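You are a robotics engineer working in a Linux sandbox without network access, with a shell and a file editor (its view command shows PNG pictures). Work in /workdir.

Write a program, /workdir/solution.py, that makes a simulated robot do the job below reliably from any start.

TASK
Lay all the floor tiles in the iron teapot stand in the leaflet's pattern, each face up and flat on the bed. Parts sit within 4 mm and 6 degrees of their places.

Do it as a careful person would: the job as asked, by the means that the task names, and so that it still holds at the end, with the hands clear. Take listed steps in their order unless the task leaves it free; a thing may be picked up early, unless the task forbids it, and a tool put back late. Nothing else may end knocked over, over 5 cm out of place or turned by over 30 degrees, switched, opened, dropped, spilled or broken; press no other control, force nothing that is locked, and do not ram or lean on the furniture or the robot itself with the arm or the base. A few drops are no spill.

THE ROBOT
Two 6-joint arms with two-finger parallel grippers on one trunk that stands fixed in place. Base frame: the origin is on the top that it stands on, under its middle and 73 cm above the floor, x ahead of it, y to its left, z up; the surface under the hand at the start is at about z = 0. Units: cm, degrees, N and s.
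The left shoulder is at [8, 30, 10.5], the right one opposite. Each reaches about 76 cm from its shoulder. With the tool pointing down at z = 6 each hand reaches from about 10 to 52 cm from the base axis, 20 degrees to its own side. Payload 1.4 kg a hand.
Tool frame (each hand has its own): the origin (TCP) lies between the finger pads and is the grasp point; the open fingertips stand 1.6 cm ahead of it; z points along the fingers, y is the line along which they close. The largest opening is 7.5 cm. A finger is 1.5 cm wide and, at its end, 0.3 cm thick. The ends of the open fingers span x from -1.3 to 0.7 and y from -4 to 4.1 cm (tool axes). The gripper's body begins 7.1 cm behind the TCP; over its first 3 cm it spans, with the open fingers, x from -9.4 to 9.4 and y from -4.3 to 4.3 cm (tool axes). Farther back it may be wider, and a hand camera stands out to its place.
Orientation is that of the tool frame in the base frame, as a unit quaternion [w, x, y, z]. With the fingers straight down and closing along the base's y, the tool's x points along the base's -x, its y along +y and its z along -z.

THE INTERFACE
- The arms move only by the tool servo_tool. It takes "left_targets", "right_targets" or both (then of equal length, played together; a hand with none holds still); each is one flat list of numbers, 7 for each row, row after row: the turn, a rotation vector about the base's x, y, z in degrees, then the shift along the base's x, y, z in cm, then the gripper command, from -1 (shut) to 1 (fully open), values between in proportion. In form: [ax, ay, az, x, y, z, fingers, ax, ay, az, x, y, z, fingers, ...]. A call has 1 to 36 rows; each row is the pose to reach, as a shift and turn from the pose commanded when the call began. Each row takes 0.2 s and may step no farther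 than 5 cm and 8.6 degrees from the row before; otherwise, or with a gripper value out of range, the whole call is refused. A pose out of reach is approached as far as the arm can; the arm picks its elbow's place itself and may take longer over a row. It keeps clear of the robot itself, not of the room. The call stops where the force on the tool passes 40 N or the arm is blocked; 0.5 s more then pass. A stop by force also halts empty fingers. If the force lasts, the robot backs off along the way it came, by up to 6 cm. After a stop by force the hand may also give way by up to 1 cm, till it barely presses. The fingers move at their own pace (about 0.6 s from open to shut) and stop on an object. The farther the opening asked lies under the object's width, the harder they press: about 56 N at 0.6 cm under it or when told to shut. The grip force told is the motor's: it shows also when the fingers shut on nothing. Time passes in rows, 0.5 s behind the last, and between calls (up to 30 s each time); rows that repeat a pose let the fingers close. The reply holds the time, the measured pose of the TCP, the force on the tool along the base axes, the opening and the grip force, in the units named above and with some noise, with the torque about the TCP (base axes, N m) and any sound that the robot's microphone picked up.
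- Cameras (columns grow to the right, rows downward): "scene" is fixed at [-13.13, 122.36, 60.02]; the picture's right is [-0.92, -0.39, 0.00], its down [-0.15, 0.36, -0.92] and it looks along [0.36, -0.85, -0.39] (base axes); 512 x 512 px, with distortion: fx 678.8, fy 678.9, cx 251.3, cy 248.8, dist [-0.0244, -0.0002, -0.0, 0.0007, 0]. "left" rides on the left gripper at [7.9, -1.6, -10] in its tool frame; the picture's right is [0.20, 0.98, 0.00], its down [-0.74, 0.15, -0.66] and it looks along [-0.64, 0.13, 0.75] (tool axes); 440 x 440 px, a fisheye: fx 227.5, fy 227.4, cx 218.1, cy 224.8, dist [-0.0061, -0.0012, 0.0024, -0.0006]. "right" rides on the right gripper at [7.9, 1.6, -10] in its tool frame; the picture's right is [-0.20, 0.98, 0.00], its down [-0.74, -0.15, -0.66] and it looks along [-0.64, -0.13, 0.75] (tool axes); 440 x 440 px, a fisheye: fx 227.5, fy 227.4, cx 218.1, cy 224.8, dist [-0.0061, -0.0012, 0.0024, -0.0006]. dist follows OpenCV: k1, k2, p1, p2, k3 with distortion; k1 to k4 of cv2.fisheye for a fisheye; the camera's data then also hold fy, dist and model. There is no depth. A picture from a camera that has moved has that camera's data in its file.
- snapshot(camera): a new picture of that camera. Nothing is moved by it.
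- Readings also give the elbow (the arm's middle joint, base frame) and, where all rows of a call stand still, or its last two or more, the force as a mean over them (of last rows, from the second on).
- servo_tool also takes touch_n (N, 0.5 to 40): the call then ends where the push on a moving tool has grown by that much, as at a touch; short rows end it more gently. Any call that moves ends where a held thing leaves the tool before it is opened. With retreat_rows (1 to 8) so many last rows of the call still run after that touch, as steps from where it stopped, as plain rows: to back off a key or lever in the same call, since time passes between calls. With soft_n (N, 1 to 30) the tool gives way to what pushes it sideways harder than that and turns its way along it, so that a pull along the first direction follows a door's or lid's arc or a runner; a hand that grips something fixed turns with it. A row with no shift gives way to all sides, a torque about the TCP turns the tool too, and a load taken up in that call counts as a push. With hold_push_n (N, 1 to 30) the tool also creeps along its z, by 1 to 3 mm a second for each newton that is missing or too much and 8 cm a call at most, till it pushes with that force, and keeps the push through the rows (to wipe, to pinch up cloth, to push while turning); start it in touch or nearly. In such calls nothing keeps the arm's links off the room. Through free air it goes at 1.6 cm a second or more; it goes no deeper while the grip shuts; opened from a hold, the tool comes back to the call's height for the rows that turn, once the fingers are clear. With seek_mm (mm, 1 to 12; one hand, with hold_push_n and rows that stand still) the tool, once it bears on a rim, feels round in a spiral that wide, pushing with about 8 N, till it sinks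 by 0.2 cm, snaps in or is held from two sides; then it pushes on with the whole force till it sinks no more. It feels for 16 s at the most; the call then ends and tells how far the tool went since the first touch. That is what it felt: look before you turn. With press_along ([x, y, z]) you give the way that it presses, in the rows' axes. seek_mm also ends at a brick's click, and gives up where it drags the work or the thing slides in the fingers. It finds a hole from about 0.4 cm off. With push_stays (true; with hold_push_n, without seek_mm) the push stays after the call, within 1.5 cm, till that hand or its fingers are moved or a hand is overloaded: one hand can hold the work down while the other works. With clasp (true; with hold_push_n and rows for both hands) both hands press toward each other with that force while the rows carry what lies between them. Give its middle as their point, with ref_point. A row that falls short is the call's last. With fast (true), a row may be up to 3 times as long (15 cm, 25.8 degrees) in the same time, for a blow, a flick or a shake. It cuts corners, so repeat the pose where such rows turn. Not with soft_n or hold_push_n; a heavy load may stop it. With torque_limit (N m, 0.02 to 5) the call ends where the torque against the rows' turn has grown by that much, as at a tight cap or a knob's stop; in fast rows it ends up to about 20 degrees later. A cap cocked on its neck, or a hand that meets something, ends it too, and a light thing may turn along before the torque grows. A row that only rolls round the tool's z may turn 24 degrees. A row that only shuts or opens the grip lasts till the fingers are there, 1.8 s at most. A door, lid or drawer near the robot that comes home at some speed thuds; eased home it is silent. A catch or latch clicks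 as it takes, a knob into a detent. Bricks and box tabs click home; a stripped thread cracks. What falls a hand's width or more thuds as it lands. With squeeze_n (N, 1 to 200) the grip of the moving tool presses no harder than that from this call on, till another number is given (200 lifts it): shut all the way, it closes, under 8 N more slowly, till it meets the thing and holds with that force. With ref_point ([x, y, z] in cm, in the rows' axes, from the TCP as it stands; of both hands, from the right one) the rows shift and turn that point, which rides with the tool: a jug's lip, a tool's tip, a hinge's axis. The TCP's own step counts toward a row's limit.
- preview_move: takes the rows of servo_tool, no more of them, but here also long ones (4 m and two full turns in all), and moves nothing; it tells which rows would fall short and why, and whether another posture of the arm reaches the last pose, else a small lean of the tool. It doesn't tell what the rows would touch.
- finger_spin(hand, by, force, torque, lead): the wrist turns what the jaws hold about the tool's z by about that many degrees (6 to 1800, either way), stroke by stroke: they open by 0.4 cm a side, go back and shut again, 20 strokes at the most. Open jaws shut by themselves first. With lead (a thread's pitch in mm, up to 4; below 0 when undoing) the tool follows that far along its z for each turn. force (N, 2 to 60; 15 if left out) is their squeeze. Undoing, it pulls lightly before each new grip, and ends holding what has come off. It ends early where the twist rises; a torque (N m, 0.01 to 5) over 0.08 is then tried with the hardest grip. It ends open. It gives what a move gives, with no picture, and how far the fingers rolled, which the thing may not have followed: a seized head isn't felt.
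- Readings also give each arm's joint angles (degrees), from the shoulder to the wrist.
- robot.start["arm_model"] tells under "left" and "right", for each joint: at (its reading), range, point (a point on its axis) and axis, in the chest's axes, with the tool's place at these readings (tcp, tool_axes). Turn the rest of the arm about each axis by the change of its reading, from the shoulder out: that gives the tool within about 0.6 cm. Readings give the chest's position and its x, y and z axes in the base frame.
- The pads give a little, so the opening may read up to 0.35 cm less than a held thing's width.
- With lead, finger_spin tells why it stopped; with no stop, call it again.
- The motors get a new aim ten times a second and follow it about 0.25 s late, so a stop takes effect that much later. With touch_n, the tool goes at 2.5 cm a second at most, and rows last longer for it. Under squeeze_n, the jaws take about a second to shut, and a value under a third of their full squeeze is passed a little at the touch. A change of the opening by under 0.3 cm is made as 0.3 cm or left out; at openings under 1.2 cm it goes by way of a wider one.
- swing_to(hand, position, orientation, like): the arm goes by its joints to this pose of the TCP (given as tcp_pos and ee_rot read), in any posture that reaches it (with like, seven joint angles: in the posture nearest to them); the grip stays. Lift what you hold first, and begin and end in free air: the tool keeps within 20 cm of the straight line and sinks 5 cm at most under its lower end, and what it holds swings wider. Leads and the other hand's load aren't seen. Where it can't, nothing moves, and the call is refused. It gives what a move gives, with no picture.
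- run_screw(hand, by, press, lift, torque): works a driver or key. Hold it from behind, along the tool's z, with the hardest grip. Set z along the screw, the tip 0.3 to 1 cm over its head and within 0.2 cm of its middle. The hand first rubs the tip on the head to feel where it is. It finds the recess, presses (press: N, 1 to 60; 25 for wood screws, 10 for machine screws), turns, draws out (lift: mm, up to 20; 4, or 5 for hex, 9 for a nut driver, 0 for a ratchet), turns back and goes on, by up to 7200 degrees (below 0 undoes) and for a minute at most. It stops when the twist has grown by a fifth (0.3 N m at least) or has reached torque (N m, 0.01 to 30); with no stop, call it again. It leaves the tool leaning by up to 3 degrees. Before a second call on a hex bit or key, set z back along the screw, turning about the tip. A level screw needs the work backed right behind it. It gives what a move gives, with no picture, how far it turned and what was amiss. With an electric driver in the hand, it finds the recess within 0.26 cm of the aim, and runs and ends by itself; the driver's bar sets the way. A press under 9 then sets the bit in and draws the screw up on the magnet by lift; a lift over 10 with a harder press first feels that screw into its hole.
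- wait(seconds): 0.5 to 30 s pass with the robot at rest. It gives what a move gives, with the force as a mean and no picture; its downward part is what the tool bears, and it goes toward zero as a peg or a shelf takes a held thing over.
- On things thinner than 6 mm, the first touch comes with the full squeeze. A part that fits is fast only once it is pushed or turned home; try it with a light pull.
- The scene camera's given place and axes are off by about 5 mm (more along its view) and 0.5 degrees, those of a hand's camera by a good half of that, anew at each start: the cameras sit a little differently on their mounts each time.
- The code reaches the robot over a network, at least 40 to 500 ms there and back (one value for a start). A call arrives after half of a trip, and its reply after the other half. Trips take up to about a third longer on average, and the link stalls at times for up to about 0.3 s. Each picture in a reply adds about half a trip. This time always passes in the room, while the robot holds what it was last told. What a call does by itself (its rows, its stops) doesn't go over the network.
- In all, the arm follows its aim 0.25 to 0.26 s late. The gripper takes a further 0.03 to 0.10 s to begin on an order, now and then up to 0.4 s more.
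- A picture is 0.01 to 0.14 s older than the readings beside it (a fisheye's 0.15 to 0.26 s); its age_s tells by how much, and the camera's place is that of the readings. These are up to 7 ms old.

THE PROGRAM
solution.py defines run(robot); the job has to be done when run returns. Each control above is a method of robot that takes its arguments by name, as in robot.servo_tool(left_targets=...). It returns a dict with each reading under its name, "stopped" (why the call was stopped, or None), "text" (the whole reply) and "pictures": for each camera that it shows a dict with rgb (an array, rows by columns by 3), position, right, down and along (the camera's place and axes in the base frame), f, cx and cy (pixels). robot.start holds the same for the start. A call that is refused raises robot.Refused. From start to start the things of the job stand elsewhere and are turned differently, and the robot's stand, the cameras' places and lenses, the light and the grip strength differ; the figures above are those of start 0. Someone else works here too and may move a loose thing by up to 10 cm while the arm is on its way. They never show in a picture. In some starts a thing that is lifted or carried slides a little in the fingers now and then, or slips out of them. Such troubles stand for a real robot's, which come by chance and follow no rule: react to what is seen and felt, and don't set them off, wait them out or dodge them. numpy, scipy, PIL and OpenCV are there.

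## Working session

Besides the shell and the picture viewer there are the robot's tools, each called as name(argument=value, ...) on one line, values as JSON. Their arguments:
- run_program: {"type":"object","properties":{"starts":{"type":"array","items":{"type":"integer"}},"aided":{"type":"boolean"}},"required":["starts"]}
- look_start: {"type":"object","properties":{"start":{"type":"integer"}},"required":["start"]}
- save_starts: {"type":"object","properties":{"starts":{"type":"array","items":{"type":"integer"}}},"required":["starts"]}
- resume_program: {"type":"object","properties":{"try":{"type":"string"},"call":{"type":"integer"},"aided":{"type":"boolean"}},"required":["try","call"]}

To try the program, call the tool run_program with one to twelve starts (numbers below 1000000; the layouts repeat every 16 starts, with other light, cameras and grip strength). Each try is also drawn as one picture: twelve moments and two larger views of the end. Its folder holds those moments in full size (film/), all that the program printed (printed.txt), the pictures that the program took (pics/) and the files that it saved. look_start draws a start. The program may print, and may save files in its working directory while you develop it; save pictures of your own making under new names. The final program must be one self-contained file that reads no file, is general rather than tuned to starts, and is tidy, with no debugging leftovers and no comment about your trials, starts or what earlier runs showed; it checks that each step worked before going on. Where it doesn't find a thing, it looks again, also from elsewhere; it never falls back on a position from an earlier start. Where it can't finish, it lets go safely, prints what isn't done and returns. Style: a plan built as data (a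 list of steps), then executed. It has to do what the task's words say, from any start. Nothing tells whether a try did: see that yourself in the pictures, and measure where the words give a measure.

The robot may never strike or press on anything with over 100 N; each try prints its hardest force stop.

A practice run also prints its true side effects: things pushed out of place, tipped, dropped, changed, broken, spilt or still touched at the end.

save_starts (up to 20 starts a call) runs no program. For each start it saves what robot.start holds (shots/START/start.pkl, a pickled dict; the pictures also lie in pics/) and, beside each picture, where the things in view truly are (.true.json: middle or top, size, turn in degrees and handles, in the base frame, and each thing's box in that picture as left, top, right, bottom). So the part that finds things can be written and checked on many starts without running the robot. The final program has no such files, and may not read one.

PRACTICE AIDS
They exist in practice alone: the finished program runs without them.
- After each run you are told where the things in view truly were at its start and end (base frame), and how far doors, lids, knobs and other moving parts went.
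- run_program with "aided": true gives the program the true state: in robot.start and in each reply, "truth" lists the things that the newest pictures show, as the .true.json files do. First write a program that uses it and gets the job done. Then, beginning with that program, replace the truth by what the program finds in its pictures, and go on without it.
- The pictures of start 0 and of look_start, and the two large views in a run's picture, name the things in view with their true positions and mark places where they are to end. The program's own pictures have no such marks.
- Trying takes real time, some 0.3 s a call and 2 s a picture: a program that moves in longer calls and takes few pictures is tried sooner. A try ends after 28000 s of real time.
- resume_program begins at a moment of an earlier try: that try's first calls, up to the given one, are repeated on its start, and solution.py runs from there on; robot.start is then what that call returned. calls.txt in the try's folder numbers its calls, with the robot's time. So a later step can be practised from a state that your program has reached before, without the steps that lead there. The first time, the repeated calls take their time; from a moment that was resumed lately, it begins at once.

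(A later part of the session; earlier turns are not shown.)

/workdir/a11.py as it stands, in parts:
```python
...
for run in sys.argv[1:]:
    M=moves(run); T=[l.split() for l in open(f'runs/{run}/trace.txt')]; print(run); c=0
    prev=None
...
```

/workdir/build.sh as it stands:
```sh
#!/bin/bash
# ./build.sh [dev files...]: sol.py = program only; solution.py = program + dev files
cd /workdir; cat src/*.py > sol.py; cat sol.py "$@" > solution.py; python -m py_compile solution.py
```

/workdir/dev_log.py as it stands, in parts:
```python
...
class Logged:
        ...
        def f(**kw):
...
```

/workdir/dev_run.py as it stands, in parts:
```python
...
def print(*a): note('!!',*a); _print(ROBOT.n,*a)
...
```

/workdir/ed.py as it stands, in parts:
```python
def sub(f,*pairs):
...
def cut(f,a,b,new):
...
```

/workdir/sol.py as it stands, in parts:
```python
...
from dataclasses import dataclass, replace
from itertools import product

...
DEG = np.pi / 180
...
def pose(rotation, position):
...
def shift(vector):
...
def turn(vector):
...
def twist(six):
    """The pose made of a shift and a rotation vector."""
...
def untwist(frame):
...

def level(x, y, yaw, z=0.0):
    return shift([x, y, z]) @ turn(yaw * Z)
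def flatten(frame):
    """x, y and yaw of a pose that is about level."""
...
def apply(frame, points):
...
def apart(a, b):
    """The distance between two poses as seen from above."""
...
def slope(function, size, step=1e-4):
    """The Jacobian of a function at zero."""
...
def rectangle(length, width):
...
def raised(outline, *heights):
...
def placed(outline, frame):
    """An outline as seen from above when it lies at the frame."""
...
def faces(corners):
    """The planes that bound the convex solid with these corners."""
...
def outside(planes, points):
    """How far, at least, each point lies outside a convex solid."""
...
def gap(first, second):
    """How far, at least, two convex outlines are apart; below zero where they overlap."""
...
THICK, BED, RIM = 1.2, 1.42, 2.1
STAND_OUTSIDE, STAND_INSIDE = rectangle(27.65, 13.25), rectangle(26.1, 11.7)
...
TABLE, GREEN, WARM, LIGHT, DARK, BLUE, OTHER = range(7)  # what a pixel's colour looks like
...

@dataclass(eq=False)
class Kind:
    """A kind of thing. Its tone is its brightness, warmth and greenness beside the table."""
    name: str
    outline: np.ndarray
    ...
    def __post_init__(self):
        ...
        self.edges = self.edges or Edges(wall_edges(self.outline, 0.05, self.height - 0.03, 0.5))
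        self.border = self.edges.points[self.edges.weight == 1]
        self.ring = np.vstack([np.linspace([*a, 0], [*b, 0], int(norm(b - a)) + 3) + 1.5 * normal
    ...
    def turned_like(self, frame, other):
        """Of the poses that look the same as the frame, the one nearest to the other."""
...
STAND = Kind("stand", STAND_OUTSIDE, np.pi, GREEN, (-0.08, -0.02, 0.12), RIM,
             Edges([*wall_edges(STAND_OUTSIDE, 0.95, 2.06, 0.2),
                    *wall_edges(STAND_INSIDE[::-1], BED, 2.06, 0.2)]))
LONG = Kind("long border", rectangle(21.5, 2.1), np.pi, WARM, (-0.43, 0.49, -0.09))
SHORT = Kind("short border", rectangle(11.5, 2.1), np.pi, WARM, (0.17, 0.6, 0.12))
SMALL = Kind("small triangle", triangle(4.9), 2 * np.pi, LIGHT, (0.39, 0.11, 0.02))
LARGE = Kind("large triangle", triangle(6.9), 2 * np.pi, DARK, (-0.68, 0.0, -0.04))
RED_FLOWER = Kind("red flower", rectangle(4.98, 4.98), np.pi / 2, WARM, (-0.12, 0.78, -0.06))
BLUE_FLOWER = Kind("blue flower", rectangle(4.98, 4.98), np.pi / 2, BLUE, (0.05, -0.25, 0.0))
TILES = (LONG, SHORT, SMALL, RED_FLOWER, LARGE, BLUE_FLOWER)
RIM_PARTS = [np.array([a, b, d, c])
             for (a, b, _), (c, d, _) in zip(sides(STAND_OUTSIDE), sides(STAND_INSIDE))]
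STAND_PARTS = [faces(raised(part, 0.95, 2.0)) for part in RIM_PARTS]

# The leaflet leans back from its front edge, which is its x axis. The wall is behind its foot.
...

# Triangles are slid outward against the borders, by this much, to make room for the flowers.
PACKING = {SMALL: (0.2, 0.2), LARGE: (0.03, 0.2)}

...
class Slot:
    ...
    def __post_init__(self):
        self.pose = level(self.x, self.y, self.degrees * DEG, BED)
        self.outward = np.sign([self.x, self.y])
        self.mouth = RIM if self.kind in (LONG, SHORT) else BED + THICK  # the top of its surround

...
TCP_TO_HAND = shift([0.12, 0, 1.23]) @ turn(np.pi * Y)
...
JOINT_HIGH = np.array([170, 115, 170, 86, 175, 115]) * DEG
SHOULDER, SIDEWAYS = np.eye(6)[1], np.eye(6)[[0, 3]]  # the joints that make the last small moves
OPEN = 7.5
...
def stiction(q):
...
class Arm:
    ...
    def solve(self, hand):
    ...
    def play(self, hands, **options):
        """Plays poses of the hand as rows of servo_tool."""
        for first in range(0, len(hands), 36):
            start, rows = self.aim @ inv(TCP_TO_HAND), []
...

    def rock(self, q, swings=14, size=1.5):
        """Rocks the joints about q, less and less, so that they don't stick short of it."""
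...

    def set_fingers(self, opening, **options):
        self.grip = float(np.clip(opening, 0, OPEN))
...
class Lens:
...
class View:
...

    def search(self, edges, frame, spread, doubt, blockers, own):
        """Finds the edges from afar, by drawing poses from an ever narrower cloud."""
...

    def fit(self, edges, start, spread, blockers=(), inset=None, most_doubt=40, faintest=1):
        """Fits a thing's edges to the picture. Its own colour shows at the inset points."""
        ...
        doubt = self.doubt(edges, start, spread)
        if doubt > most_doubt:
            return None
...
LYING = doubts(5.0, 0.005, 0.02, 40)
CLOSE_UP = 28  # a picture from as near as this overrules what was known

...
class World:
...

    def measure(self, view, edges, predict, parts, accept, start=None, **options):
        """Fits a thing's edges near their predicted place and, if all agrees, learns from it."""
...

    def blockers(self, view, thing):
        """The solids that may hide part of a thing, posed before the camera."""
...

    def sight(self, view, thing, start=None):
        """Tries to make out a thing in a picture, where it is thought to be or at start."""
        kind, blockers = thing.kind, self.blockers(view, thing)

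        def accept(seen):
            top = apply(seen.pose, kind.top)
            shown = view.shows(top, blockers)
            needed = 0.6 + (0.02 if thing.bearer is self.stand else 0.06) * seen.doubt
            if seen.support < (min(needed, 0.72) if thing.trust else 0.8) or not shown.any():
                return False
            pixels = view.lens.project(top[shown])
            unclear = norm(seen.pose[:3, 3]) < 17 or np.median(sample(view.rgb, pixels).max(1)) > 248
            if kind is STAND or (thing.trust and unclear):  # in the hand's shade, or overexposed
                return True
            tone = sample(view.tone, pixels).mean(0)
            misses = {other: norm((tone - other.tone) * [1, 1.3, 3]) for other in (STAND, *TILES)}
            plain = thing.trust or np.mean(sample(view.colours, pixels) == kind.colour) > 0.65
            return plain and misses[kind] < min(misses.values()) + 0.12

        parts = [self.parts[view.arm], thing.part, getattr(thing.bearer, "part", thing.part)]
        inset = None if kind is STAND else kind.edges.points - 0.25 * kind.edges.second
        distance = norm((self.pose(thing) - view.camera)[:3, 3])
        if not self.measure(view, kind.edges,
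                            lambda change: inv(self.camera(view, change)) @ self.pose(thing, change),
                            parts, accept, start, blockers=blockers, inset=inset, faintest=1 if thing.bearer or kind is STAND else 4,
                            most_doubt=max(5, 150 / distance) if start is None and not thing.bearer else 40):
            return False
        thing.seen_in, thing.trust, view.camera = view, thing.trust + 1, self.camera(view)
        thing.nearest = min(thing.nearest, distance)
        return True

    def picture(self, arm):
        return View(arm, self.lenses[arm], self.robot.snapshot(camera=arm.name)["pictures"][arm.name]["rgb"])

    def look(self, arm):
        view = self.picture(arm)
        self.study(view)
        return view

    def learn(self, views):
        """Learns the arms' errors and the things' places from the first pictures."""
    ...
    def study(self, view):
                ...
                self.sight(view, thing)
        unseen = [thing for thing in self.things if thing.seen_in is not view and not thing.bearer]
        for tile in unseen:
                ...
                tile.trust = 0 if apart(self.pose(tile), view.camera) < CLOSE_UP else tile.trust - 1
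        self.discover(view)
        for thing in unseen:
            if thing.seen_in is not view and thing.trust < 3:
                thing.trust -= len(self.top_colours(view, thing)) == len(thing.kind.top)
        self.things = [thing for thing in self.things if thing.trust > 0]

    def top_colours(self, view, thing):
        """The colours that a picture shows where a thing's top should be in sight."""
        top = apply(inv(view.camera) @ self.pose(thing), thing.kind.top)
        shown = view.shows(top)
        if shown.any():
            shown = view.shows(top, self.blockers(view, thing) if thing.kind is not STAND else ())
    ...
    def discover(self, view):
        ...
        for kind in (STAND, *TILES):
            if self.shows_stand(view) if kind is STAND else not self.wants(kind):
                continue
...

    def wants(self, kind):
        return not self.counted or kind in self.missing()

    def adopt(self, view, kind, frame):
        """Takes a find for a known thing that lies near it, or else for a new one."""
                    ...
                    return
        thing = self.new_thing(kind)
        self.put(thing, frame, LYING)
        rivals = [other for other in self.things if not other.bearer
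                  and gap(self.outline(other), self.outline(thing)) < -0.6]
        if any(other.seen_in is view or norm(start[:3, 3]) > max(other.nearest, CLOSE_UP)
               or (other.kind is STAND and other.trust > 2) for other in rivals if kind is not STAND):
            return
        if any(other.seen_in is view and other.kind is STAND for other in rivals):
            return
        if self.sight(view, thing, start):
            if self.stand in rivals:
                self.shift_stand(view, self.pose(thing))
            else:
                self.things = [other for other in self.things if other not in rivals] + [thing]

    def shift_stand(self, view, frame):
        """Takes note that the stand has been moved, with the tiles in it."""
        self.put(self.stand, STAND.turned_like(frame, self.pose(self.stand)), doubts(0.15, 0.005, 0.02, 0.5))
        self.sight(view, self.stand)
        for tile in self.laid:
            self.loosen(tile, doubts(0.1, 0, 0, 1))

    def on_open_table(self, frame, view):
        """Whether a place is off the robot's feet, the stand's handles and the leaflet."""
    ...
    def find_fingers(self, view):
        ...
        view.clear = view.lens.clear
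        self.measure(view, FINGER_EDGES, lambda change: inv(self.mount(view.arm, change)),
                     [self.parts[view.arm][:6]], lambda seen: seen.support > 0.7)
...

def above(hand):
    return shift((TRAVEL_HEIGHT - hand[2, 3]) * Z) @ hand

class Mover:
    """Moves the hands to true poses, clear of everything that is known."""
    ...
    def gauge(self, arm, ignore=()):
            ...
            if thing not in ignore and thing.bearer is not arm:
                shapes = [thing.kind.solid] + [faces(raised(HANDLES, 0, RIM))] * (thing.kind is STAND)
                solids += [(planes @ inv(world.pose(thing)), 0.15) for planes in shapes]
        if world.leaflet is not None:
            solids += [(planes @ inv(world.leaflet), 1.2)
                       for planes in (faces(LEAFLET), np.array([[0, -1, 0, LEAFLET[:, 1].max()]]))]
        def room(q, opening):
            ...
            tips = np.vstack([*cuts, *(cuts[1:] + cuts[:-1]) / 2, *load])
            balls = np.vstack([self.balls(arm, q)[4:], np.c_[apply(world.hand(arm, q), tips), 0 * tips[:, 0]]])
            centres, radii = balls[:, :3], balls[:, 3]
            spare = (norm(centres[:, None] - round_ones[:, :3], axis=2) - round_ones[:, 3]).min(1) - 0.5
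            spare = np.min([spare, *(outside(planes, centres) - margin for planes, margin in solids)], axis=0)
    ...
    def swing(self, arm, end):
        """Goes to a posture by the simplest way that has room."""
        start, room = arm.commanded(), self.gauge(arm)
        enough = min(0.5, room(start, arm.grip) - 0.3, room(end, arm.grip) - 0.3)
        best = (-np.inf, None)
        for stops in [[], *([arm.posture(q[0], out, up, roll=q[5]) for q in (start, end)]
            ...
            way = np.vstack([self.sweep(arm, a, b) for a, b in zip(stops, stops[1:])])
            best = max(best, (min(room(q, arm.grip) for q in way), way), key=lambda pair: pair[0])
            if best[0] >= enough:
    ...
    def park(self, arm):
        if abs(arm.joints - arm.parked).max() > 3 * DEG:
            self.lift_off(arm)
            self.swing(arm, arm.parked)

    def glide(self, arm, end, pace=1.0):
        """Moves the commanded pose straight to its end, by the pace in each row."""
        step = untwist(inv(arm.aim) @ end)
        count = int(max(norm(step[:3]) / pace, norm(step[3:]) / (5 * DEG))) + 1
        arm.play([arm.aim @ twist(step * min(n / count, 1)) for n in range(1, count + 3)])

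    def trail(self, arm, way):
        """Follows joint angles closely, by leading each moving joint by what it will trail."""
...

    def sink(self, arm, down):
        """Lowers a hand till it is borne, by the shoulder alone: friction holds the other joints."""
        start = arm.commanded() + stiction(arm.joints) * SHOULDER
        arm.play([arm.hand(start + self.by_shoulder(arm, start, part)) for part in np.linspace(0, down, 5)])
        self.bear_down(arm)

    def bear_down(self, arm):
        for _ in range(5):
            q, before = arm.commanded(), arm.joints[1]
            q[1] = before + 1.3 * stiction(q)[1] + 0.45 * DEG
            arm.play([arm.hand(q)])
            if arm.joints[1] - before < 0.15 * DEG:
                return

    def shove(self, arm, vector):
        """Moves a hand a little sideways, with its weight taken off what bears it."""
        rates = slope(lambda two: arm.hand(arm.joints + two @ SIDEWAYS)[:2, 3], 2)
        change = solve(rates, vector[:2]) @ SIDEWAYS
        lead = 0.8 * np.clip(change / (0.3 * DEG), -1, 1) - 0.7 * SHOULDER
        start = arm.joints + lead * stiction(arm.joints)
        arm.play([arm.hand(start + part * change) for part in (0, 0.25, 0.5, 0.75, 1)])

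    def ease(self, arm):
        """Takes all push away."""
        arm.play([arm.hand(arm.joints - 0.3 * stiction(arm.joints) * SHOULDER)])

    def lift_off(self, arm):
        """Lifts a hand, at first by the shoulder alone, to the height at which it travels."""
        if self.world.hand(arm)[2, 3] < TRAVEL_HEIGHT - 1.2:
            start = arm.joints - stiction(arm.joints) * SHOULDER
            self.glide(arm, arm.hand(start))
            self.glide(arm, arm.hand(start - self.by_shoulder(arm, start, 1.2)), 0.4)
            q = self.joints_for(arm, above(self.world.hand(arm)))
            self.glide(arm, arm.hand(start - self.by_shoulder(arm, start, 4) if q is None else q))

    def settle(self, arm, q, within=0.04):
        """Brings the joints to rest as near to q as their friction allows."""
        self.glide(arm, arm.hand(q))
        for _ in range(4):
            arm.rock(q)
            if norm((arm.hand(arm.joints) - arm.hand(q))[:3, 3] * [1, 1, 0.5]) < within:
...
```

```bash
cd /workdir && cat t5.py t8.py; cat > a13.py <<'E'
# supports of loose tiles at predicted pose
from t6 import *
import collections
R=collections.defaultdict(list); _fit=View.fit; _s=World.sight; last=[None]
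def fit(s,*a,**k): last[0]=_fit(s,*a,**k); return last[0]
def sight(s,v,t,start=None):
    last[0]=None; r=_s(s,v,t,start); f=last[0]
    if f and start is None and not t.bearer:
        d=norm(f.pose[:3,3]); R[t.kind.name,'pinch' if d<17 and v.opening<6 else 'near' if d<30 else 'mid' if d<50 else 'far'].append((f.support,run,n))
    return r
View.fit=fit; World.sight=sight; World.discover=lambda s,v:None
for run in sys.argv[1:]:
    for n in list(data(run)[1])[:40:2]:
        k,w,v=restore(run,n); w.study(v)
for k in sorted(R):
    s=np.array([x[0] for x in R[k]]); print(k,len(s),np.histogram(s,[0,.6,.7,.8,.85,.9,.95,1.01])[0])
E
python a13.py 015_start{0,2,3,4,5,7} > /tmp/a & python a13.py 015_start{8,10,11,13,14,17} > /tmp/b; wait; paste /tmp/a /tmp/b | sed 's/  */ /g'
```

```text
# offline planning check on true layouts
from t1 import *
import sol
def setup(s):
    r=Fake(load(s)[0]); k=Worker(r); w=k.world; nf=0; T=truth(s); seen=[]
    for a in w.arms: a.joints=a.parked; a.aim=a.hand(a.parked)
    for th in T:
        n=th['name']; F=level(*th['centre'][:2],th['yaw']*DEG)
        if any(apart(F,G)<1.5 for G in seen): continue
        seen.append(F)
        if 'leaflet' in n: w.leaflet=F@shift(-9.65*Y); continue
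        kind=STAND if 'stand' in n else LONG if 'long' in n else SHORT if 'short' in n else SMALL if 'small' in n else LARGE if 'large' in n else (RED_FLOWER if nf<2 else BLUE_FLOWER)
        nf+='flower' in n; t=w.new_thing(kind); w.put(t,F,LYING*.01); t.trust=5; t.nearest=10; w.things.append(t)
    if w.leaflet is None:
        S=w.pose(w.stand); w.leaflet=S@shift(19.5*Y)
    k.choose.note_table(); return k
def plot(k,fn):
    w=k.world; im=np.full((520,900,3),255,np.uint8); P=lambda o:np.rint(np.c_[450-5*o[:,1],480-5*o[:,0]]).astype(np.int32)
    cv2.fillConvexPoly(im,cv2.convexHull(P(k.choose.table)),(235,235,235))
    for t in w.things: cv2.polylines(im,[P(w.outline(t))],True,(0,0,255) if not t.bearer else (0,0,0))
    cv2.polylines(im,[P(apply(w.leaflet,LEAFLET[[0,3,5,2]])),P(placed(HANDLES,w.pose(w.stand)))],True,(255,0,0))
    for a in w.arms:
        for r in (4,50,70): cv2.circle(im,tuple(map(int,P(a.base[None])[0])),5*r,(0,160,0))
    cv2.imwrite(fn,im)
if __name__=='__main__':
  for s in map(int,sys.argv[1:]):
    k=setup(s); w=k.world; out=[]; t0=time.time()
    k.take=lambda t,g: out.append(f'{t.kind.name[:3]}{k.choose.reach_of(w.pose(t)):.0f}{g.arm.name[0]}{g.tilt}')
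    def aside(c): w.put(c.tile,c.goal,LYING*.01); out[-1]+='>'
    k.set_aside=aside
    def push(p): out.append(f'P:{p.tile.kind.name[:3]}{k.choose.reach_of(w.pose(p.tile)):.0f}t{tilt_of(p.start)/DEG:.0f}'); w.put(p.tile,shift(p.stroke)@w.pose(p.tile),LYING*.01)
    k.push=push
    try:
        k.gather(); out.append('|')
        for slot in PATTERN:
            for _ in range(6):
                c=k.choose.into(slot,k.loose(slot.kind))
                if not k.loose(slot.kind): break
                if c: break
                k.make_handy(k.loose(slot.kind),[slot])
            else: raise Trouble(str(slot))
            if not c: continue
            out.append(c.take.arm.name[0]+(str(c.take.tilt) if c.take.tilt else '')); w.put(c.tile,w.pose(w.stand)@slot.pose,LYING*.01,w.stand)
    except Trouble as e: out.append('TROUBLE '+str(e)); plot(k,f'v/m{s}.png')
    print(s,f'{time.time()-t0:.0f}s',*out[:60],flush=True)
# re-study every look from its saved state; stats on which near things fail to be sighted
from t6 import *
run=sys.argv[1]; L,K=data(run); C=Counter(); D={}
for n in K:
    k,w,v=restore(run,n); old={t:w.pose(t) for t in w.things}; w.study(v)
    for t in old:
        if t in w.things and w.top_colours(v,t).size>.6*len(t.kind.top) and norm((w.pose(t)-v.camera)[:3,3])<25:
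            key=(t.kind.name,'held' if isinstance(t.bearer,Arm) else 'laid' if t.bearer else 'loose'); C[key,t.seen_in is v]+=1
            if t.seen_in is not v: D.setdefault(key,[]).append(n)
for key in sorted({k for k,_ in C}): print(key,C[key,True],D.get(key,''))
('blue flower', 'mid') 4 [0 0 0 1 1 1 1]	('blue flower', 'mid') 5 [0 0 0 0 0 2 3]
('blue flower', 'near') 11 [ 0 0 0 0 0 0 11]	('blue flower', 'near') 19 [ 0 0 2 1 0 0 16]
('large triangle', 'far') 10 [5 0 0 0 1 1 3]	('blue flower', 'pinch') 2 [0 0 0 0 0 0 2]
('large triangle', 'mid') 24 [ 0 1 0 0 0 1 22]	('large triangle', 'far') 3 [1 0 0 0 0 0 2]
('large triangle', 'near') 50 [ 2 0 2 1 0 1 44]	('large triangle', 'mid') 28 [ 0 0 0 0 0 0 28]
('large triangle', 'pinch') 16 [ 0 0 0 0 0 1 15]	('large triangle', 'near') 43 [ 2 0 1 1 0 2 37]
('long border', 'far') 3 [0 0 0 0 0 0 3]	('large triangle', 'pinch') 5 [0 0 0 0 0 0 5]
('long border', 'mid') 26 [ 1 1 1 3 1 2 17]	('long border', 'mid') 12 [ 0 0 0 0 0 1 11]
('long border', 'near') 30 [ 1 0 0 1 2 1 25]	('long border', 'near') 20 [ 0 0 0 0 1 2 17]
('long border', 'pinch') 4 [0 0 0 0 0 0 4]	('long border', 'pinch') 11 [0 0 1 0 1 0 9]
('red flower', 'far') 1 [0 0 0 1 0 0 0]	('red flower', 'far') 1 [0 0 0 0 0 1 0]
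('red flower', 'mid') 22 [ 3 0 0 1 0 3 15]	('red flower', 'mid') 15 [ 0 0 1 1 0 1 12]
('red flower', 'near') 20 [ 1 0 0 0 0 0 19]	('red flower', 'near') 37 [ 1 0 0 0 0 0 36]
('red flower', 'pinch') 5 [0 0 0 0 0 0 5]	('red flower', 'pinch') 6 [0 0 0 0 0 0 6]
('short border', 'far') 3 [3 0 0 0 0 0 0]	('short border', 'far') 5 [0 0 1 0 0 0 4]
('short border', 'mid') 8 [0 0 0 0 0 1 7]	('short border', 'mid') 15 [ 1 0 1 0 0 0 13]
('short border', 'near') 26 [ 0 0 0 0 0 0 26]	('short border', 'near') 27 [ 0 0 0 0 0 0 27]
('short border', 'pinch') 5 [0 0 0 0 1 0 4]	('short border', 'pinch') 5 [0 0 0 0 0 2 3]
('small triangle', 'far') 7 [1 0 0 0 1 1 4]	('small triangle', 'far') 4 [0 0 0 0 1 2 1]
('small triangle', 'mid') 21 [ 0 1 2 1 1 0 16]	('small triangle', 'mid') 23 [ 0 0 1 1 3 2 16]
('small triangle', 'near') 57 [ 2 1 4 0 2 1 47]	('small triangle', 'near') 46 [ 0 4 1 1 0 3 37]
('small triangle', 'pinch') 11 [ 0 0 0 0 0 0 11]	('small triangle', 'pinch') 3 [1 0 0 0 0 1 1]
('stand', 'mid') 9 [0 0 1 3 0 3 2]	('stand', 'mid') 14 [ 0 0 1 0 1 0 12]
('stand', 'near') 32 [ 0 0 3 2 2 6 19]	('stand', 'near') 41 [ 0 0 1 2 4 6 28]
('stand', 'pinch') 1 [0 0 0 0 0 1 0]	('stand', 'pinch') 3 [0 0 0 1 0 0 2]
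```

```bash
cd /workdir && python - <<'E'
from t6 import *
run='015_start7'; L,K=data(run)
for n in K:
    k,w,v=restore(run,n); st=w.stand; a=flatten(w.pose(st)); w.study(v); print(n,(flatten(w.pose(w.stand))/[1,1,DEG]).round(1),'T' if st.seen_in is v else len(w.top_colours(v,st)),end=' | ')
print()
print(''.join(l[:90]+'\n' for l in open(f'runs/{run}/trace.txt') if l.split()[1] in('take','push','set_aside') and l[5]!=' ').replace('\n\n','\n'))
E
grep -A3 'slipped' runs/015_start14/trace.txt | cut -c1-150; grep check_hold runs/015_start14/trace.txt | cut -c1-150; python crops.py 015_start14 50 85 6
```

```text
46 [ 40.5 -22.  136.4] 0 | 48 [ 40.5 -22.  136.4] 13 | 50 [ 40.5 -22.  136.4] 0 | 60 [ 40.5 -22.  136.4] 0 | 62 [ 40.5 -22.  136.4] 0 | 64 [ 40.5 -22.  136.3] 0 | 69 [ 40.5 -22.  136.3] 0 | 74 [ 40.5 -22.  136.4] 0 | 77 [ 40.5 -22.  136.4] 0 | 87 [ 40.5 -22.  136.3] 0 | 89 [ 40.5 -22.  136.3] 0 | 99 [ 40.5 -22.  136.3] T | 101 [ 40.5 -22.  136.3] T | 103 [ 40.5 -22.  136.3] 4 | 112 [ 40.5 -22.  136.3] 0 | 114 [ 40.5 -22.  136.3] 0 | 116 [ 40.5 -22.  136.3] 0 | 125 [ 40.5 -22.  136.3] 0 | 127 [ 40.5 -22.  136.3] 0 | 129 [ 40.5 -22.  136.3] 0 | 139 [ 40.5 -22.  136.3] T | 141 [ 40.5 -22.  136.3] 0 | 143 [ 40.5 -22.  136.3] T | 145 [ 40.5 -22.  136.3] 2 | 153 [ 40.5 -22.  136.3] 1 | 158 [ 40.5 -22.  136.3] 1 | 164 [ 40.5 -22.  136.3] 2 | 167 [ 40.5 -22.  136.3] 2 | 178 [ 40.4 -22.  136.3] 4 | 180 [ 40.4 -22.  136.3] 0 | 
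  48 push large triangle [ 47.44 -62.28  40.6 ] right tilt 20 [-3.54  3.54  0.  ]
  62 take large triangle [ 44.54 -59.62  45.66] right 180 -25
  72 set_aside [  37.5   -43.35 -104.34]
  87 push small triangle [ 56.37 -55.21  57.58] right tilt 35 [-4.62  1.91  0.  ]
 101 push small triangle [ 53.04 -53.72  64.  ] right tilt 20 [-5.  0.  0.]
 114 push small triangle [ 49.23 -53.46  65.23] right tilt 20 [-5.  0.  0.]
 127 push short border [ 61.54 -41.9  101.48] right tilt 35 [-4.62  1.91  0.  ]
 143 take short border [ 58.31 -41.05  96.05] right 0 -35
 156 set_aside [ 30.   -40.85  96.05]
 178 push red flower [ 70.75 -34.17  23.79] right tilt 45 [-5.  0.  0.]

  69 !! fetch the far tiles: a small triangle has slipped in the fingers
  72 set_aside [37.5  40.29 26.3 ]
  74   check_hold [ 5.48 15.25  3.43  1.65 24.3 ] slip [-0.05  0.02 -0.04  1.16  2.38 -1.86]
  77   check_hold [ 5.6  14.98 -0.56  1.6  25.95] slip [-0.03  0.02 -0.05  1.12  2.53 -2.06]
  65   check_hold [ 5.22 15.61  3.09  1.55 25.75] slip [-0.    0.01 -0.   -0.   -0.06 -0.05]
  74   check_hold [ 5.48 15.25  3.43  1.65 24.3 ] slip [-0.05  0.02 -0.04  1.16  2.38 -1.86]
  77   check_hold [ 5.6  14.98 -0.56  1.6  25.95] slip [-0.03  0.02 -0.05  1.12  2.53 -2.06]
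```

View /workdir/v/a.png

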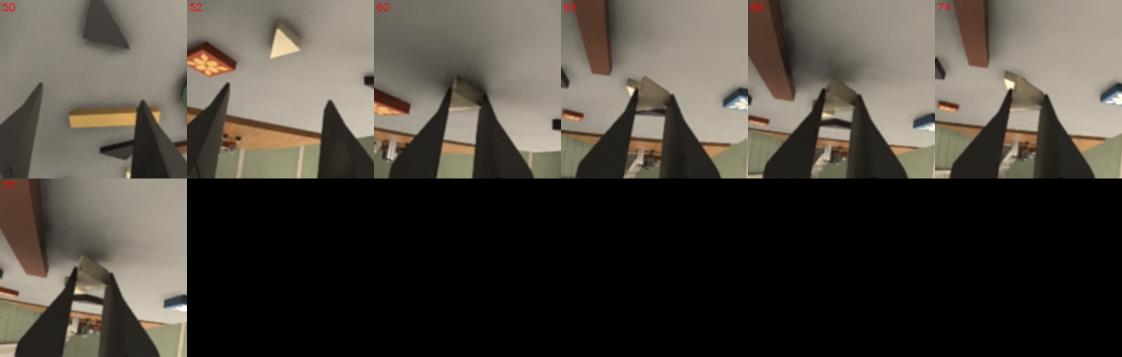

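```bash
cd /workdir && cat > a14.py <<'E'
# nearest approach of the arm's balls to the stand, along the commanded rows
from t6 import *
run=sys.argv[1]; L,K=data(run); r=Fake(L[0][2]); arms={a.name:a for a in [Arm(r,'left',1),Arm(r,'right',-1)]}
for n,(name,kw,rep,_) in enumerate(L):
    if n in K: k,w,v=restore(run,n)
    for a in arms.values():
        key=a.name+'_targets'
        if key in kw and 'stopped' in rep:
            t=a.aim@inv(TCP_TO_HAND); a.read(rep); best=(9,)
            for row in np.reshape(kw[key],(-1,7)):
                a.aim=pose(turn(row[:3]*DEG)[:3,:3]@t[:3,:3],t[:3,3]+row[3:6])@TCP_TO_HAND
                if n>min(K):
                    q=a.solve(a.aim)
                    if np.isnan(q).any(): continue
                    B=k.mover.balls([b for b in w.arms if b.name==a.name][0],q); d=outside(faces(raised(rectangle(32.9,13.25),0,RIM))@inv(w.pose(w.stand)),B[:,:3])-B[:,3]
                    best=min(best,(d.min(),d.argmin(),list(B[d.argmin()].round(1)),list((q/DEG).round())))
            if best[0]<3.5 or norm(rep[a.name+'_wrist_force'])>25: print(n,np.round(best[0],1),*map(np.array,best[1:]),rep[a.name+'_wrist_force'])
E
python a14.py 015_start7; ls runs/015_start7/film | head -20; cat runs/015_start7/calls.txt | sed -n '143p;156p;178p' | cut -c1-100
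```

```text
76 3.3 29 [ 37.8 -31.2   6.8   1.4] [ -4.  24. 106.  56. 116. -73.] [-0.9, 0.7, -0.7]
78 2.2 37 [ 43.1 -32.8   5.7   1.4] [ -4.  26. 107.  55. 115. -75.] [-2.7, 0.0, 0.4]
79 1.6 37 [ 43.  -32.8   5.1   1.4] [ -4.  26. 107.  55. 115. -75.] [-3.6, 0.4, 3.4]
80 1.5 37 [ 43.  -32.8   5.    1.4] [ -4.  27. 107.  55. 115. -75.] [-3.3, 0.6, 3.4]
81 2.9 29 [ 37.4 -31.4   6.4   1.4] [ -4.  24. 107.  56. 116. -75.] [0.8, 0.2, -1.3]
82 2.9 29 [ 37.4 -31.4   6.4   1.4] [ -4.  24. 107.  56. 116. -75.] [0.2, 0.4, -1.1]
83 3.4 29 [ 37.4 -31.4   6.9   1.4] [ -4.  24. 107.  56. 116. -75.] [1.7, 0.7, -1.3]
131 2.2 40 [ 51.7 -38.    6.1   1.8] [-13.  57.  48.  45.  92.   5.] [5.0, -0.5, 0.3]
132 2.4 40 [ 51.7 -37.9   6.3   1.8] [-13.  56.  48.  45.  92.   5.] [6.8, -1.8, 2.9]
133 1.3 40 [ 51.6 -38.7   4.3   1.8] [-14.  56.  54.  38.  91.   3.] [0.4, 0.1, 2.7]
134 2.3 38 [ 46.5 -39.6   6.2   1.8] [-12.  40.  78.  28.  92.   5.] [7.4, -1.9, -0.1]
135 2.8 38 [ 46.8 -39.8   6.7   1.8] [-13.  39.  77.  28.  92.   5.] [2.8, -1.1, -2.1]
136 3.5 38 [ 47.1 -40.    7.4   1.8] [-13.  39.  76.  28.  91.   4.] [2.3, -1.4, -1.8]
147 1.1 29 [ 54.1 -29.5   4.6   1.4] [  2.  64.  42.  74. 126. -90.] [6.9, 1.2, 3.4]
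148 -0.4 29 [ 54.  -29.1   3.1   1.4] [  2.  67.  41.  75. 126. -89.] [1.9, -0.2, 2.3]
149 -1.0 29 [ 54.  -29.2   2.5   1.4] [  2.  67.  42.  74. 127. -88.] [-4.9, -1.7, 1.4]
150 -1.6 29 [ 53.9 -29.2   1.9   1.4] [  2.  67.  43.  73. 127. -88.] [0.0, 0.1, 4.9]
151 -2.2 29 [ 53.9 -29.2   1.3   1.4] [  2.  68.  43.  73. 127. -88.] [-2.4, -0.6, 4.9]
152 -0.7 29 [ 54.  -29.5   2.8   1.4] [  2.  65.  44.  72. 126. -89.] [2.0, 0.8, 2.2]
154 -0.1 29 [ 54.2 -29.4   3.4   1.4] [  2.  64.  45.  71. 126. -89.] [5.3, 0.9, 2.3]
155 0.3 29 [ 54.3 -29.4   3.8   1.4] [  2.  63.  46.  71. 126. -89.] [8.6, 2.1, 2.0]
156 1.9 29 [ 54.2 -29.4   5.4   1.4] [  2.  63.  42.  75. 126. -89.] [-3.3, -0.1, -1.6]
157 2.8 37 [ 56.7 -28.3   6.3   1.4] [  2.  52.  60.  69. 126. -88.] [3.7, 0.5, -0.6]
159 2.9 37 [ 31.7 -28.7   6.    1.4] [  5.   1. 138.  44. 124. -86.] [0.7, 3.9, 5.4]
160 2.8 37 [ 32.1 -28.9   4.4   1.4] [  3.   4. 140.  37. 120. -88.] [-1.9, -0.1, 6.6]
161 2.5 37 [ 32.1 -28.6   5.4   1.4] [  3.   2. 139.  39. 118. -88.] [-0.8, -0.6, 1.2]
162 2.5 37 [ 32.2 -28.5   6.    1.4] [  3.   1. 138.  40. 118. -88.] [0.2, -0.7, -0.3]
163 2.7 37 [ 32.2 -28.6   6.2   1.4] [  3.   0. 138.  41. 119. -88.] [1.3, 0.8, -0.5]
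165 2.9 37 [ 32.  -28.9   6.4   1.4] [  3.  -1. 139.  40. 120. -89.] [2.4, 0.4, -2.4]
166 2.9 37 [ 32.3 -28.8   6.4   1.4] [  3.  -0. 138.  41. 121. -88.] [-0.6, -1.0, -1.9]
168 2.9 37 [ 31.9 -28.9   6.1   1.4] [  3.  -0. 139.  40. 120. -89.] [-1.8, 0.5, 0.6]
169 3.1 37 [ 31.7 -28.9   5.    1.4] [  3.   2. 139.  40. 120. -89.] [-2.8, -0.2, 1.7]
170 3.1 37 [ 31.6 -28.9   4.8   1.4] [  3.   3. 139.  40. 120. -89.] [-4.0, 0.1, 4.2]
171 3.1 37 [ 31.6 -28.9   4.7   1.4] [  3.   3. 139.  40. 120. -89.] [-2.3, 0.6, 3.0]
172 3.0 37 [ 31.8 -29.    5.4   1.4] [  3.   1. 139.  40. 121. -89.] [0.6, 1.7, 0.0]
173 3.0 37 [ 31.8 -29.    5.4   1.4] [  3.   1. 139.  40. 121. -89.] [0.5, -0.1, -0.8]
174 3.0 37 [ 31.8 -28.9   5.7   1.4] [  3.   1. 139.  40. 121. -89.] [0.9, 0.8, -1.9]
175 2.9 37 [ 31.9 -28.9   6.1   1.4] [  3.  -0. 139.  40. 121. -89.] [1.5, -0.2, -2.4]
00_0s.png
01_20s.png
02_42s.png
03_61s.png
04_79s.png
05_151s.png
06_184s.png
07_239s.png
08_284s.png
09_339s.png
10_430s.png
11_481s.png
143 371.1 s snapshot
156 417.0 s servo_tool
178 475.2 s snapshot
```

View /workdir/runs/015_start7/film.png

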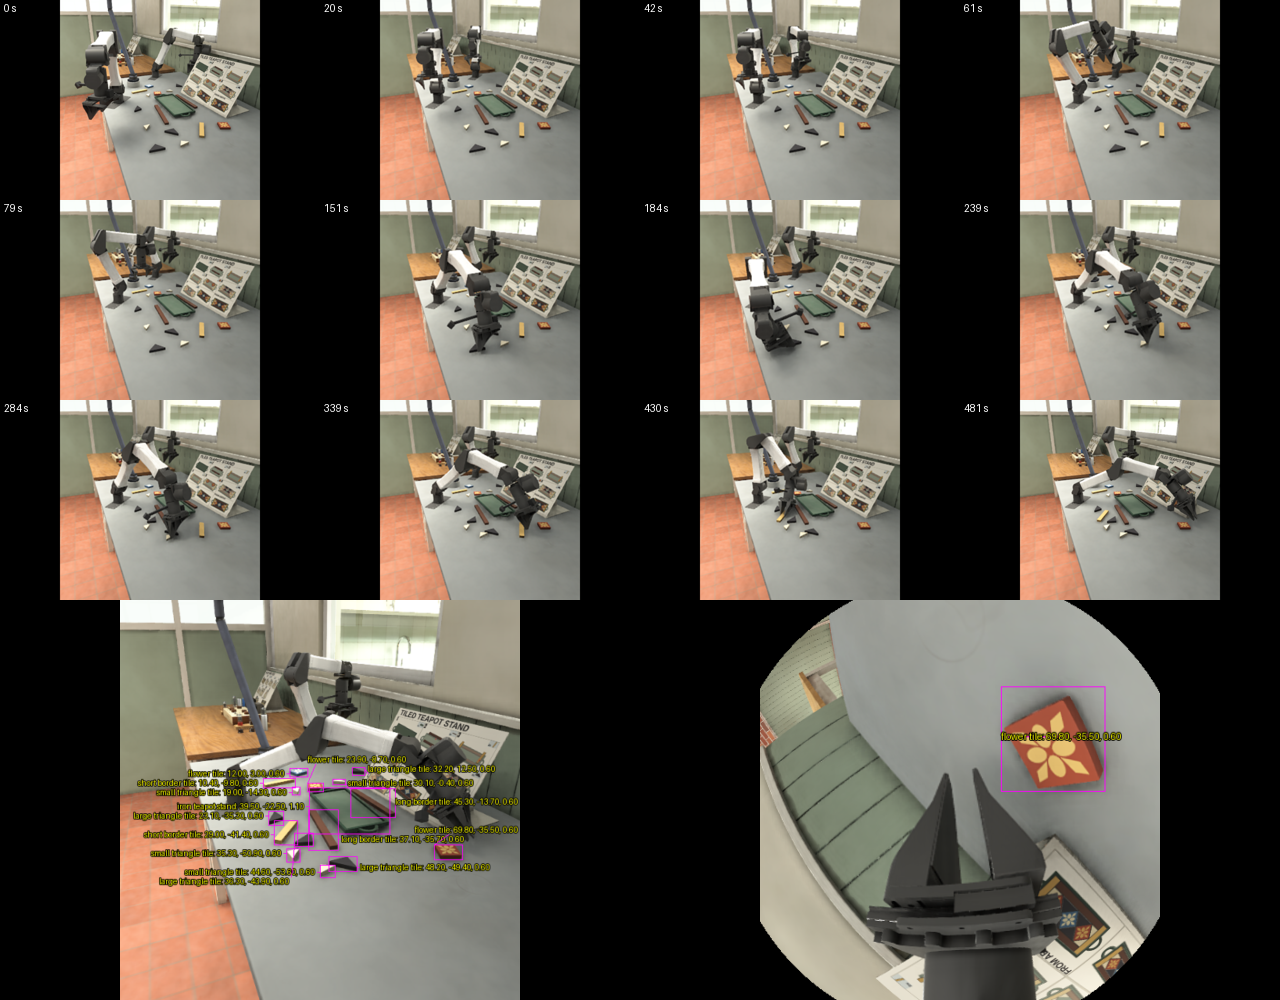

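```bash
cd /workdir && cat ed.py && cat > e1.py <<'E'
from ed import *
sub(10,'''def level(x, y''','''def between(start, end, pace, swing):
    """Poses that lead from one pose to another, in even steps of at most this shift and turn."""
    step = untwist(inv(start) @ end)
    count = int(max(norm(step[:3]) / pace, norm(step[3:]) / swing)) + 1
    return [start @ twist(step * (n + 1) / count) for n in range(count)]


def level(x, y''','from itertools import product','from itertools import islice, product')
sub(20,'''STAND_PARTS = [faces(raised(part, 0.95, 2.0)) for part in RIM_PARTS]
''','''RIM_SOLIDS = [faces(raised(part, 0.95, 2.0)) for part in RIM_PARTS]
# The stand as seen from above: outlines with their heights.
RELIEF = [(STAND_OUTSIDE, BED), *((part, RIM) for part in RIM_PARTS),
          *((rectangle(2.7, 7.0) + [x, 0], RIM) for x in (-15.1, 15.1))]
STAND_SOLIDS = [faces(raised(outline, 0, top)) for outline, top in RELIEF]
''')
cut(20,'\n# Triangles are slid','\n\n@dataclass(eq=False)\nclass Slot','''# Tiles are set this far outward of their places, to leave room for those that follow.
LEEWAY = {LONG: (0, 0.04), SHORT: (0.04, 0), SMALL: (0.11, 0.09), RED_FLOWER: (0.11, 0),
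          LARGE: (0.07, 0.1), BLUE_FLOWER: (0, 0)}
''')
sub(20,'''        self.outward = np.sign([self.x, self.y])
''','''        self.aim = shift([*np.sign([self.x, self.y]) * LEEWAY[self.kind], 0]) @ self.pose
''')
sub(30,'np.eye(6)[[0, 3]]','np.eye(6)[[0, 3, 5]]',
'''        for first in range(0, len(hands), 36):''','''        hands = [hand for ends in zip([self.aim, *hands], hands)
                 for hand in between(*ends, 4.7, 8.5 * DEG)]
        for first in range(0, len(hands), 36):''')
cut(30,'    def rock(','    def set_fingers','''    def rock(self, q, joints=(1, 1, -1, 1, 1, 1)):
        """Rocks joints about q, less and less, so that they don't stick short of it."""
        ends = [q + stiction(q) * joints * size * (-1) ** n
                for n, size in enumerate(np.linspace(1.45, 0.6, 13))]
        self.play([self.hand(end) for end in [q, *np.repeat(ends, 2, axis=0), q]])

''')
# ---- motion
cut(60,'def above(hand)','class Mover','''def above(arm, hand):
    """The pose over this one in which a hand travels; higher far out, where the arm sags."""
    height = TRAVEL_HEIGHT + 0.06 * max(0, apart(hand, shift(arm.base)) - 42)
    return shift(max(height - hand[2, 3], 2) * Z) @ hand


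''')
cut(60,'                shapes = [thing.kind.solid]','                solids += [(planes @ inv(world.pose(thing))','''                shapes = STAND_SOLIDS if thing.kind is STAND else [thing.kind.solid]
''')
sub(60,'''self.balls(arm, q)[4:], np.c_''','''self.balls(arm, q)[4:] + [0, 0, 0, 0.7], np.c_''',
' - round_ones[:, 3]).min(1) - 0.5',' - round_ones[:, 3]).min(1)','world.leaflet), 1.2)','world.leaflet), 0.6)',
'''        start, room = arm.commanded(), self.gauge(arm)
        enough = min(0.5, room(start, arm.grip) - 0.3, room(end, arm.grip) - 0.3)
''','''        start, gauge = arm.commanded(), self.gauge(arm)

        def room(q):
            return gauge(q + stiction(q) * SHOULDER, arm.grip)
        enough = min(0.3, room(start) - 0.3, room(end) - 0.3)
''','min(room(q, arm.grip) for q in way)','min(map(room, way))',
'''            self.lift_off(arm)
            self.swing(arm, arm.parked)''','''            self.rise(arm)
            self.swing(arm, arm.parked)''')
cut(60,'        step = untwist(inv(arm.aim) @ end)\n','    def trail','''        arm.play(between(arm.aim, end, pace, 5 * DEG) + [end] * 2)

''')
cut(60,'    def sink(',None,'''    def sink(self, arm, down):
        """Lowers a hand till it is borne, by the shoulder alone: friction holds the other joints."""
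        q = arm.commanded() + stiction(arm.joints) * SHOULDER
        arm.play([arm.hand(q + self.by_shoulder(arm, q, part)) for part in np.linspace(0, down, 5)])
        for _ in range(5):
            before = arm.joints[1]
            q[1] = before + 1.3 * stiction(q)[1] + 0.45 * DEG
            arm.play([arm.hand(q)])
            if arm.joints[1] - before < 0.15 * DEG:
                return

    def alight(self, arm, target):
        """Sets a hand, or what it holds, gently down on the table."""
        q = self.reach(arm, target)
        q = q - self.by_shoulder(arm, q, 1.6)
        self.glide(arm, arm.hand(q))
        arm.rock(q)
        self.sink(arm, 1.6)
        arm.play([arm.hand(arm.joints - 0.5 * stiction(arm.joints) * SHOULDER)])

    def unload(self, arm):
        """Raises a hand just off what bears it."""
        start, q = arm.joints, arm.commanded()
        for lead in np.arange(0.7, 2.0, 0.13):
            q[1] = (start - lead * stiction(start) - self.by_shoulder(arm, start, 0.2))[1]
            arm.play([arm.hand(q)])
            if (arm.hand(arm.joints) - arm.hand(start))[2, 3] > 0.2:
                return

    def slide(self, arm, frame, goal):
        """Moves a frame that rides with a hand sideways to its goal; friction holds the height."""
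        q, riding = arm.joints, inv(self.world.hand(arm)) @ frame

        def miss(change):
            return flatten(inv(goal) @ self.world.hand(arm, arm.joints + change @ SIDEWAYS) @ riding)
        for gain in (1.0, 0.8, 0.8):
            left = miss(np.zeros(3))
            if norm(left * [1, 1, 4]) < 0.05:
                return
            q = q - gain * solve(slope(miss, 3), left) @ SIDEWAYS
            arm.rock(q, (1, 0, 0, 1, 1, 1))

    def lift_off(self, arm):
        """Lifts a hand, at first by the shoulder alone, to the height at which it travels."""
        q = self.joints_for(arm, above(arm, self.world.hand(arm)))
        start = arm.joints - stiction(arm.joints) * SHOULDER
        arm.play([arm.hand(start - self.by_shoulder(arm, start, up)) for up in (0, 0, 0.3, 0.6, 0.9, 1.2, 1.2)])
        self.glide(arm, arm.hand(start - self.by_shoulder(arm, start, 4.5) if q is None
                                 else q - stiction(q) * SHOULDER))

    def rise(self, arm):
        if self.world.hand(arm)[2, 3] < TRAVEL_HEIGHT - 0.7:
            self.lift_off(arm)

    def settle(self, arm, q, within):
        """Brings the joints to rest as near to q as their friction allows."""
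        self.glide(arm, arm.hand(q))
        for _ in range(4):
            arm.rock(q)
            miss = untwist(inv(arm.aim) @ arm.hand(arm.joints))
            arm.aim = arm.aim @ twist(miss * 0.7 / max(1, norm(miss[:3]) / 0.5))
            if norm(miss[:3] * [1, 1, 0.5]) < within:
                return

''')
# ---- vision
sub(40,'''blockers=(), inset=None, most_doubt=40, faintest=1):''','''blockers=(), inset=None, faintest=1):''','if doubt > most_doubt:','if doubt > 40:',
'''    def search(self''','''    def narrowed(self, edges, frame, spread):
        """What is left of a pose's spread once its edges are known to within a pixel or two."""
        rates = self.trace(edges, frame, ())[3]
        return inv(inv(spread) + rates.T @ rates / (2 * len(rates) + 1))

    def search(self''')
# ---- world
sub(50,'STAND_PARTS','RIM_SOLIDS','''CLOSE_UP = 28''','''# How far a thing may have moved since it was last seen, and how much better it has to fit for that.
MOVES = [(0.0, 0.0), (0.15, 0.06), (0.4, 0.12), (0.9, 0.2)]
IN_FINGERS = np.array([1, 0.1, 1, 0.15, 0.4, 0.1])
CLOSE_UP = 28''')
cut(50,'    def measure(','    def blockers','''    def spread_of(self, rates):
        return rates @ self.spread @ rates.T + np.diag(MODEL_DOUBT ** 2)

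    def weigh(self, seen, predicted, spread):
        """The step that a sighting asks for and the certainty that it adds; None if it can't be."""
        miss = untwist(inv(seen.pose) @ predicted)
        curvature, pull = self.belief * seen.curvature, self.belief * seen.pull
        gain = inv(np.eye(6) + curvature @ spread)
        step = gain @ (pull - curvature @ miss)
        left = miss + spread @ step
        surprise = step @ spread @ step + left @ curvature @ left - 2 * pull @ left
        return (step, gain @ curvature) if surprise < 30 else None

    def update(self, rates, step, certainty):
        reach = self.spread @ rates.T
        self.state += reach @ step
        self.spread -= reach @ certainty @ reach.T
        self.spread = (self.spread + self.spread.T) / 2

''')
cut(50,'    def sight(','    def picture','''    def sight(self, view, thing, start=None):
        """Tries to make out a thing in a picture, where it is thought to be or at start."""
        def predict(change):
            return inv(self.camera(view, change)) @ self.pose(thing, change)
        kind, blockers, predicted = thing.kind, self.blockers(view, thing), predict(0.0)
        parts = [self.parts[view.arm], thing.part, getattr(thing.bearer, "part", thing.part)]
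        rates = self.rates(predict, parts, predicted if start is None else start)
        spread, distance, found = self.spread_of(rates), norm(predicted[:3, 3]), []
        if start is not None:
            guess = view.narrowed(kind.edges, start, spread + np.diag(LYING ** 2))
            guess, moves = guess + np.diag(doubts(0.04 * kind.outline.max(), 0, 0, 2) ** 2), MOVES[:1]
        elif thing.bearer or view.doubt(kind.edges, predicted, spread) < max(5, 150 / distance):
            guess, moves = spread, MOVES if self.counted and distance < CLOSE_UP else MOVES[:1]
        else:
            return False
        play = IN_FINGERS if thing.bearer is view.arm else doubts(1, 0, 0, 45 / kind.radius)
        for move, handicap in moves:
            more = np.diag((move * play) ** 2)
            seen = view.fit(kind.edges, predicted if start is None else start, guess + more, blockers,
                            kind.inset, faintest=1 if thing.bearer or kind is STAND else 4)
            lesson = seen and self.weigh(seen, predicted, spread + more)
            if lesson:
                found.append((seen.support - handicap, move, seen, lesson))
                if seen.support > 0.9:
                    break
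        if not found:
            return False
        _, move, seen, lesson = max(found, key=lambda fit: fit[0])
        if move:
            needed = 0.85
        elif start is not None:
            needed = 0.72 if thing.trust else 0.8
        else:
            needed = self.support_needed(view, thing, seen)
        if seen.support < needed or not self.looks_like(view, thing, seen, blockers):
            return False
        self.loosen(thing, move * play)
        self.update(rates, *lesson)
        thing.seen_in, thing.trust, view.camera = view, thing.trust + 1, self.camera(view)
        thing.nearest = min(thing.nearest, distance)
        return True

    def support_needed(self, view, thing, seen):
        """The share of a thing's edges that has to show where they were expected."""
        if thing.kind is STAND or thing.bearer is self.stand:
            return min(0.6 + 0.04 * seen.doubt, 0.72)
        in_shade = apart(self.mount(view.arm) @ seen.pose, np.eye(4)) < 1.5 and view.opening < 5.3
        return 0.45 if thing.bearer or in_shade else 0.85

    @staticmethod
    def looks_like(view, thing, seen, blockers):
        """Whether what lies within the fitted edges has the thing's colour."""
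        kind, top = thing.kind, apply(seen.pose, thing.kind.top)
        pixels = view.lens.project(top[view.shows(top, blockers)])
        if not pixels.size:
            return False
        unclear = norm(seen.pose[:3, 3]) < 17 or np.median(sample(view.rgb, pixels).max(1)) > 248
        if kind is STAND or (thing.trust and unclear):  # in the hand's shade, or overexposed
            return True
        tone = sample(view.tone, pixels).mean(0)
        misses = {other: norm((tone - other.tone) * [1, 1.3, 3]) for other in (STAND, *TILES)}
        plain = thing.trust or np.mean(sample(view.colours, pixels) == kind.colour) > 0.65
        return plain and misses[kind] < min(misses.values()) + 0.12

''')
sub(20,'''        self.border = self''','''        self.inset = self.edges.points - 0.25 * self.edges.second if self.height == THICK else None
        self.border = self''')
cut(50,'        unseen = [thing for thing in self.things if thing.seen_in is not view and not thing.bearer]','    def top_colours','''        self.discover(view)
        for thing in self.things:
            if thing.seen_in is not view and not thing.bearer:
                colours, whole = self.top_colours(view, thing), len(thing.kind.top)
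                if thing.kind is not STAND and (colours == TABLE).sum() > 0.7 * whole:
                    close = apart(self.pose(thing), view.camera) < CLOSE_UP
                    thing.trust = 0 if close else thing.trust - 1
                thing.trust -= thing.trust < 3 and len(colours) == whole
        self.things = [thing for thing in self.things if thing.trust > 0]

''')
sub(50,"            if self.shows_stand(view) if kind is STAND else not self.wants(kind):","            if not self.wants(view, kind):")
cut(50,'    def wants(','    def adopt','''    def wants(self, view, kind):
        """Whether a thing of this kind may be somewhere in a picture where none is known."""
        if kind is STAND:
            return not self.shows_stand(view)
        return not self.counted or kind in self.missing() or any(
            tile.kind is kind and not tile.bearer and tile.seen_in is not view
            and apart(self.pose(tile), view.camera) < 1.5 * CLOSE_UP
            and self.top_colours(view, tile).size for tile in self.tiles)

''')
cut(50,'        thing = self.new_thing(kind)\n        self.put(thing, frame, LYING)','    def on_open_table','''        rivals = [other for other in self.things if not other.bearer
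                  and gap(self.outline(other), placed(kind.outline, frame)) < -0.6]
        if any(other.seen_in is view or norm(start[:3, 3]) > max(other.nearest, CLOSE_UP)
               or (other.kind is STAND and other.trust > 2) for other in rivals if kind is not STAND):
            return
        if any(other.seen_in is view and other.kind is STAND for other in rivals):
            return
        thing = self.new_thing(kind)
        known = next((other for other in rivals if other.kind is kind), None)
        self.put(thing, kind.turned_like(frame, self.pose(known)) if known else frame, LYING)
        before, self.things = self.things, [other for other in self.things if other not in rivals]
        if not self.sight(view, thing, inv(view.camera) @ self.pose(thing)):
            self.things = before
        elif known:  # it has been moved, along with what it bears
            known.part, known.anchor, known.seen_in = thing.part, thing.anchor, view
            known.nearest = thing.nearest
            self.things.append(known)
        else:
            self.things.append(thing)

''')
cut(50,'        self.measure(view, FINGER_EDGES',None,'''        predicted = inv(self.mount(view.arm))
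        rates = self.rates(lambda change: inv(self.mount(view.arm, change)),
                           [self.parts[view.arm][:6]], predicted)
        seen = view.fit(FINGER_EDGES, predicted, self.spread_of(rates))
        lesson = seen and seen.support > 0.7 and self.weigh(seen, predicted, self.spread_of(rates))
        if lesson:
            self.update(rates, *lesson)

''')
E
python e1.py && ./build.sh
```

```text
def sub(f,*pairs):
    import glob
    f=glob.glob(f'/workdir/src/{f}*')[0] if isinstance(f,int) else f; s=open(f).read()
    for a,b in zip(pairs[::2],pairs[1::2]):
        assert s.count(a)==1,(f,s.count(a),a[:80]); s=s.replace(a,b)
    open(f,'w').write(s)
def cut(f,a,b,new):
    "replace from a up to (not including) b"
    import glob
    f=glob.glob(f'/workdir/src/{f}*')[0] if isinstance(f,int) else f; s=open(f).read(); assert s.count(a)==1,(f,s.count(a),a); i=s.index(a); j=s.index(b,i+1) if b else len(s)
    open(f,'w').write(s[:i]+new+s[j:])
```

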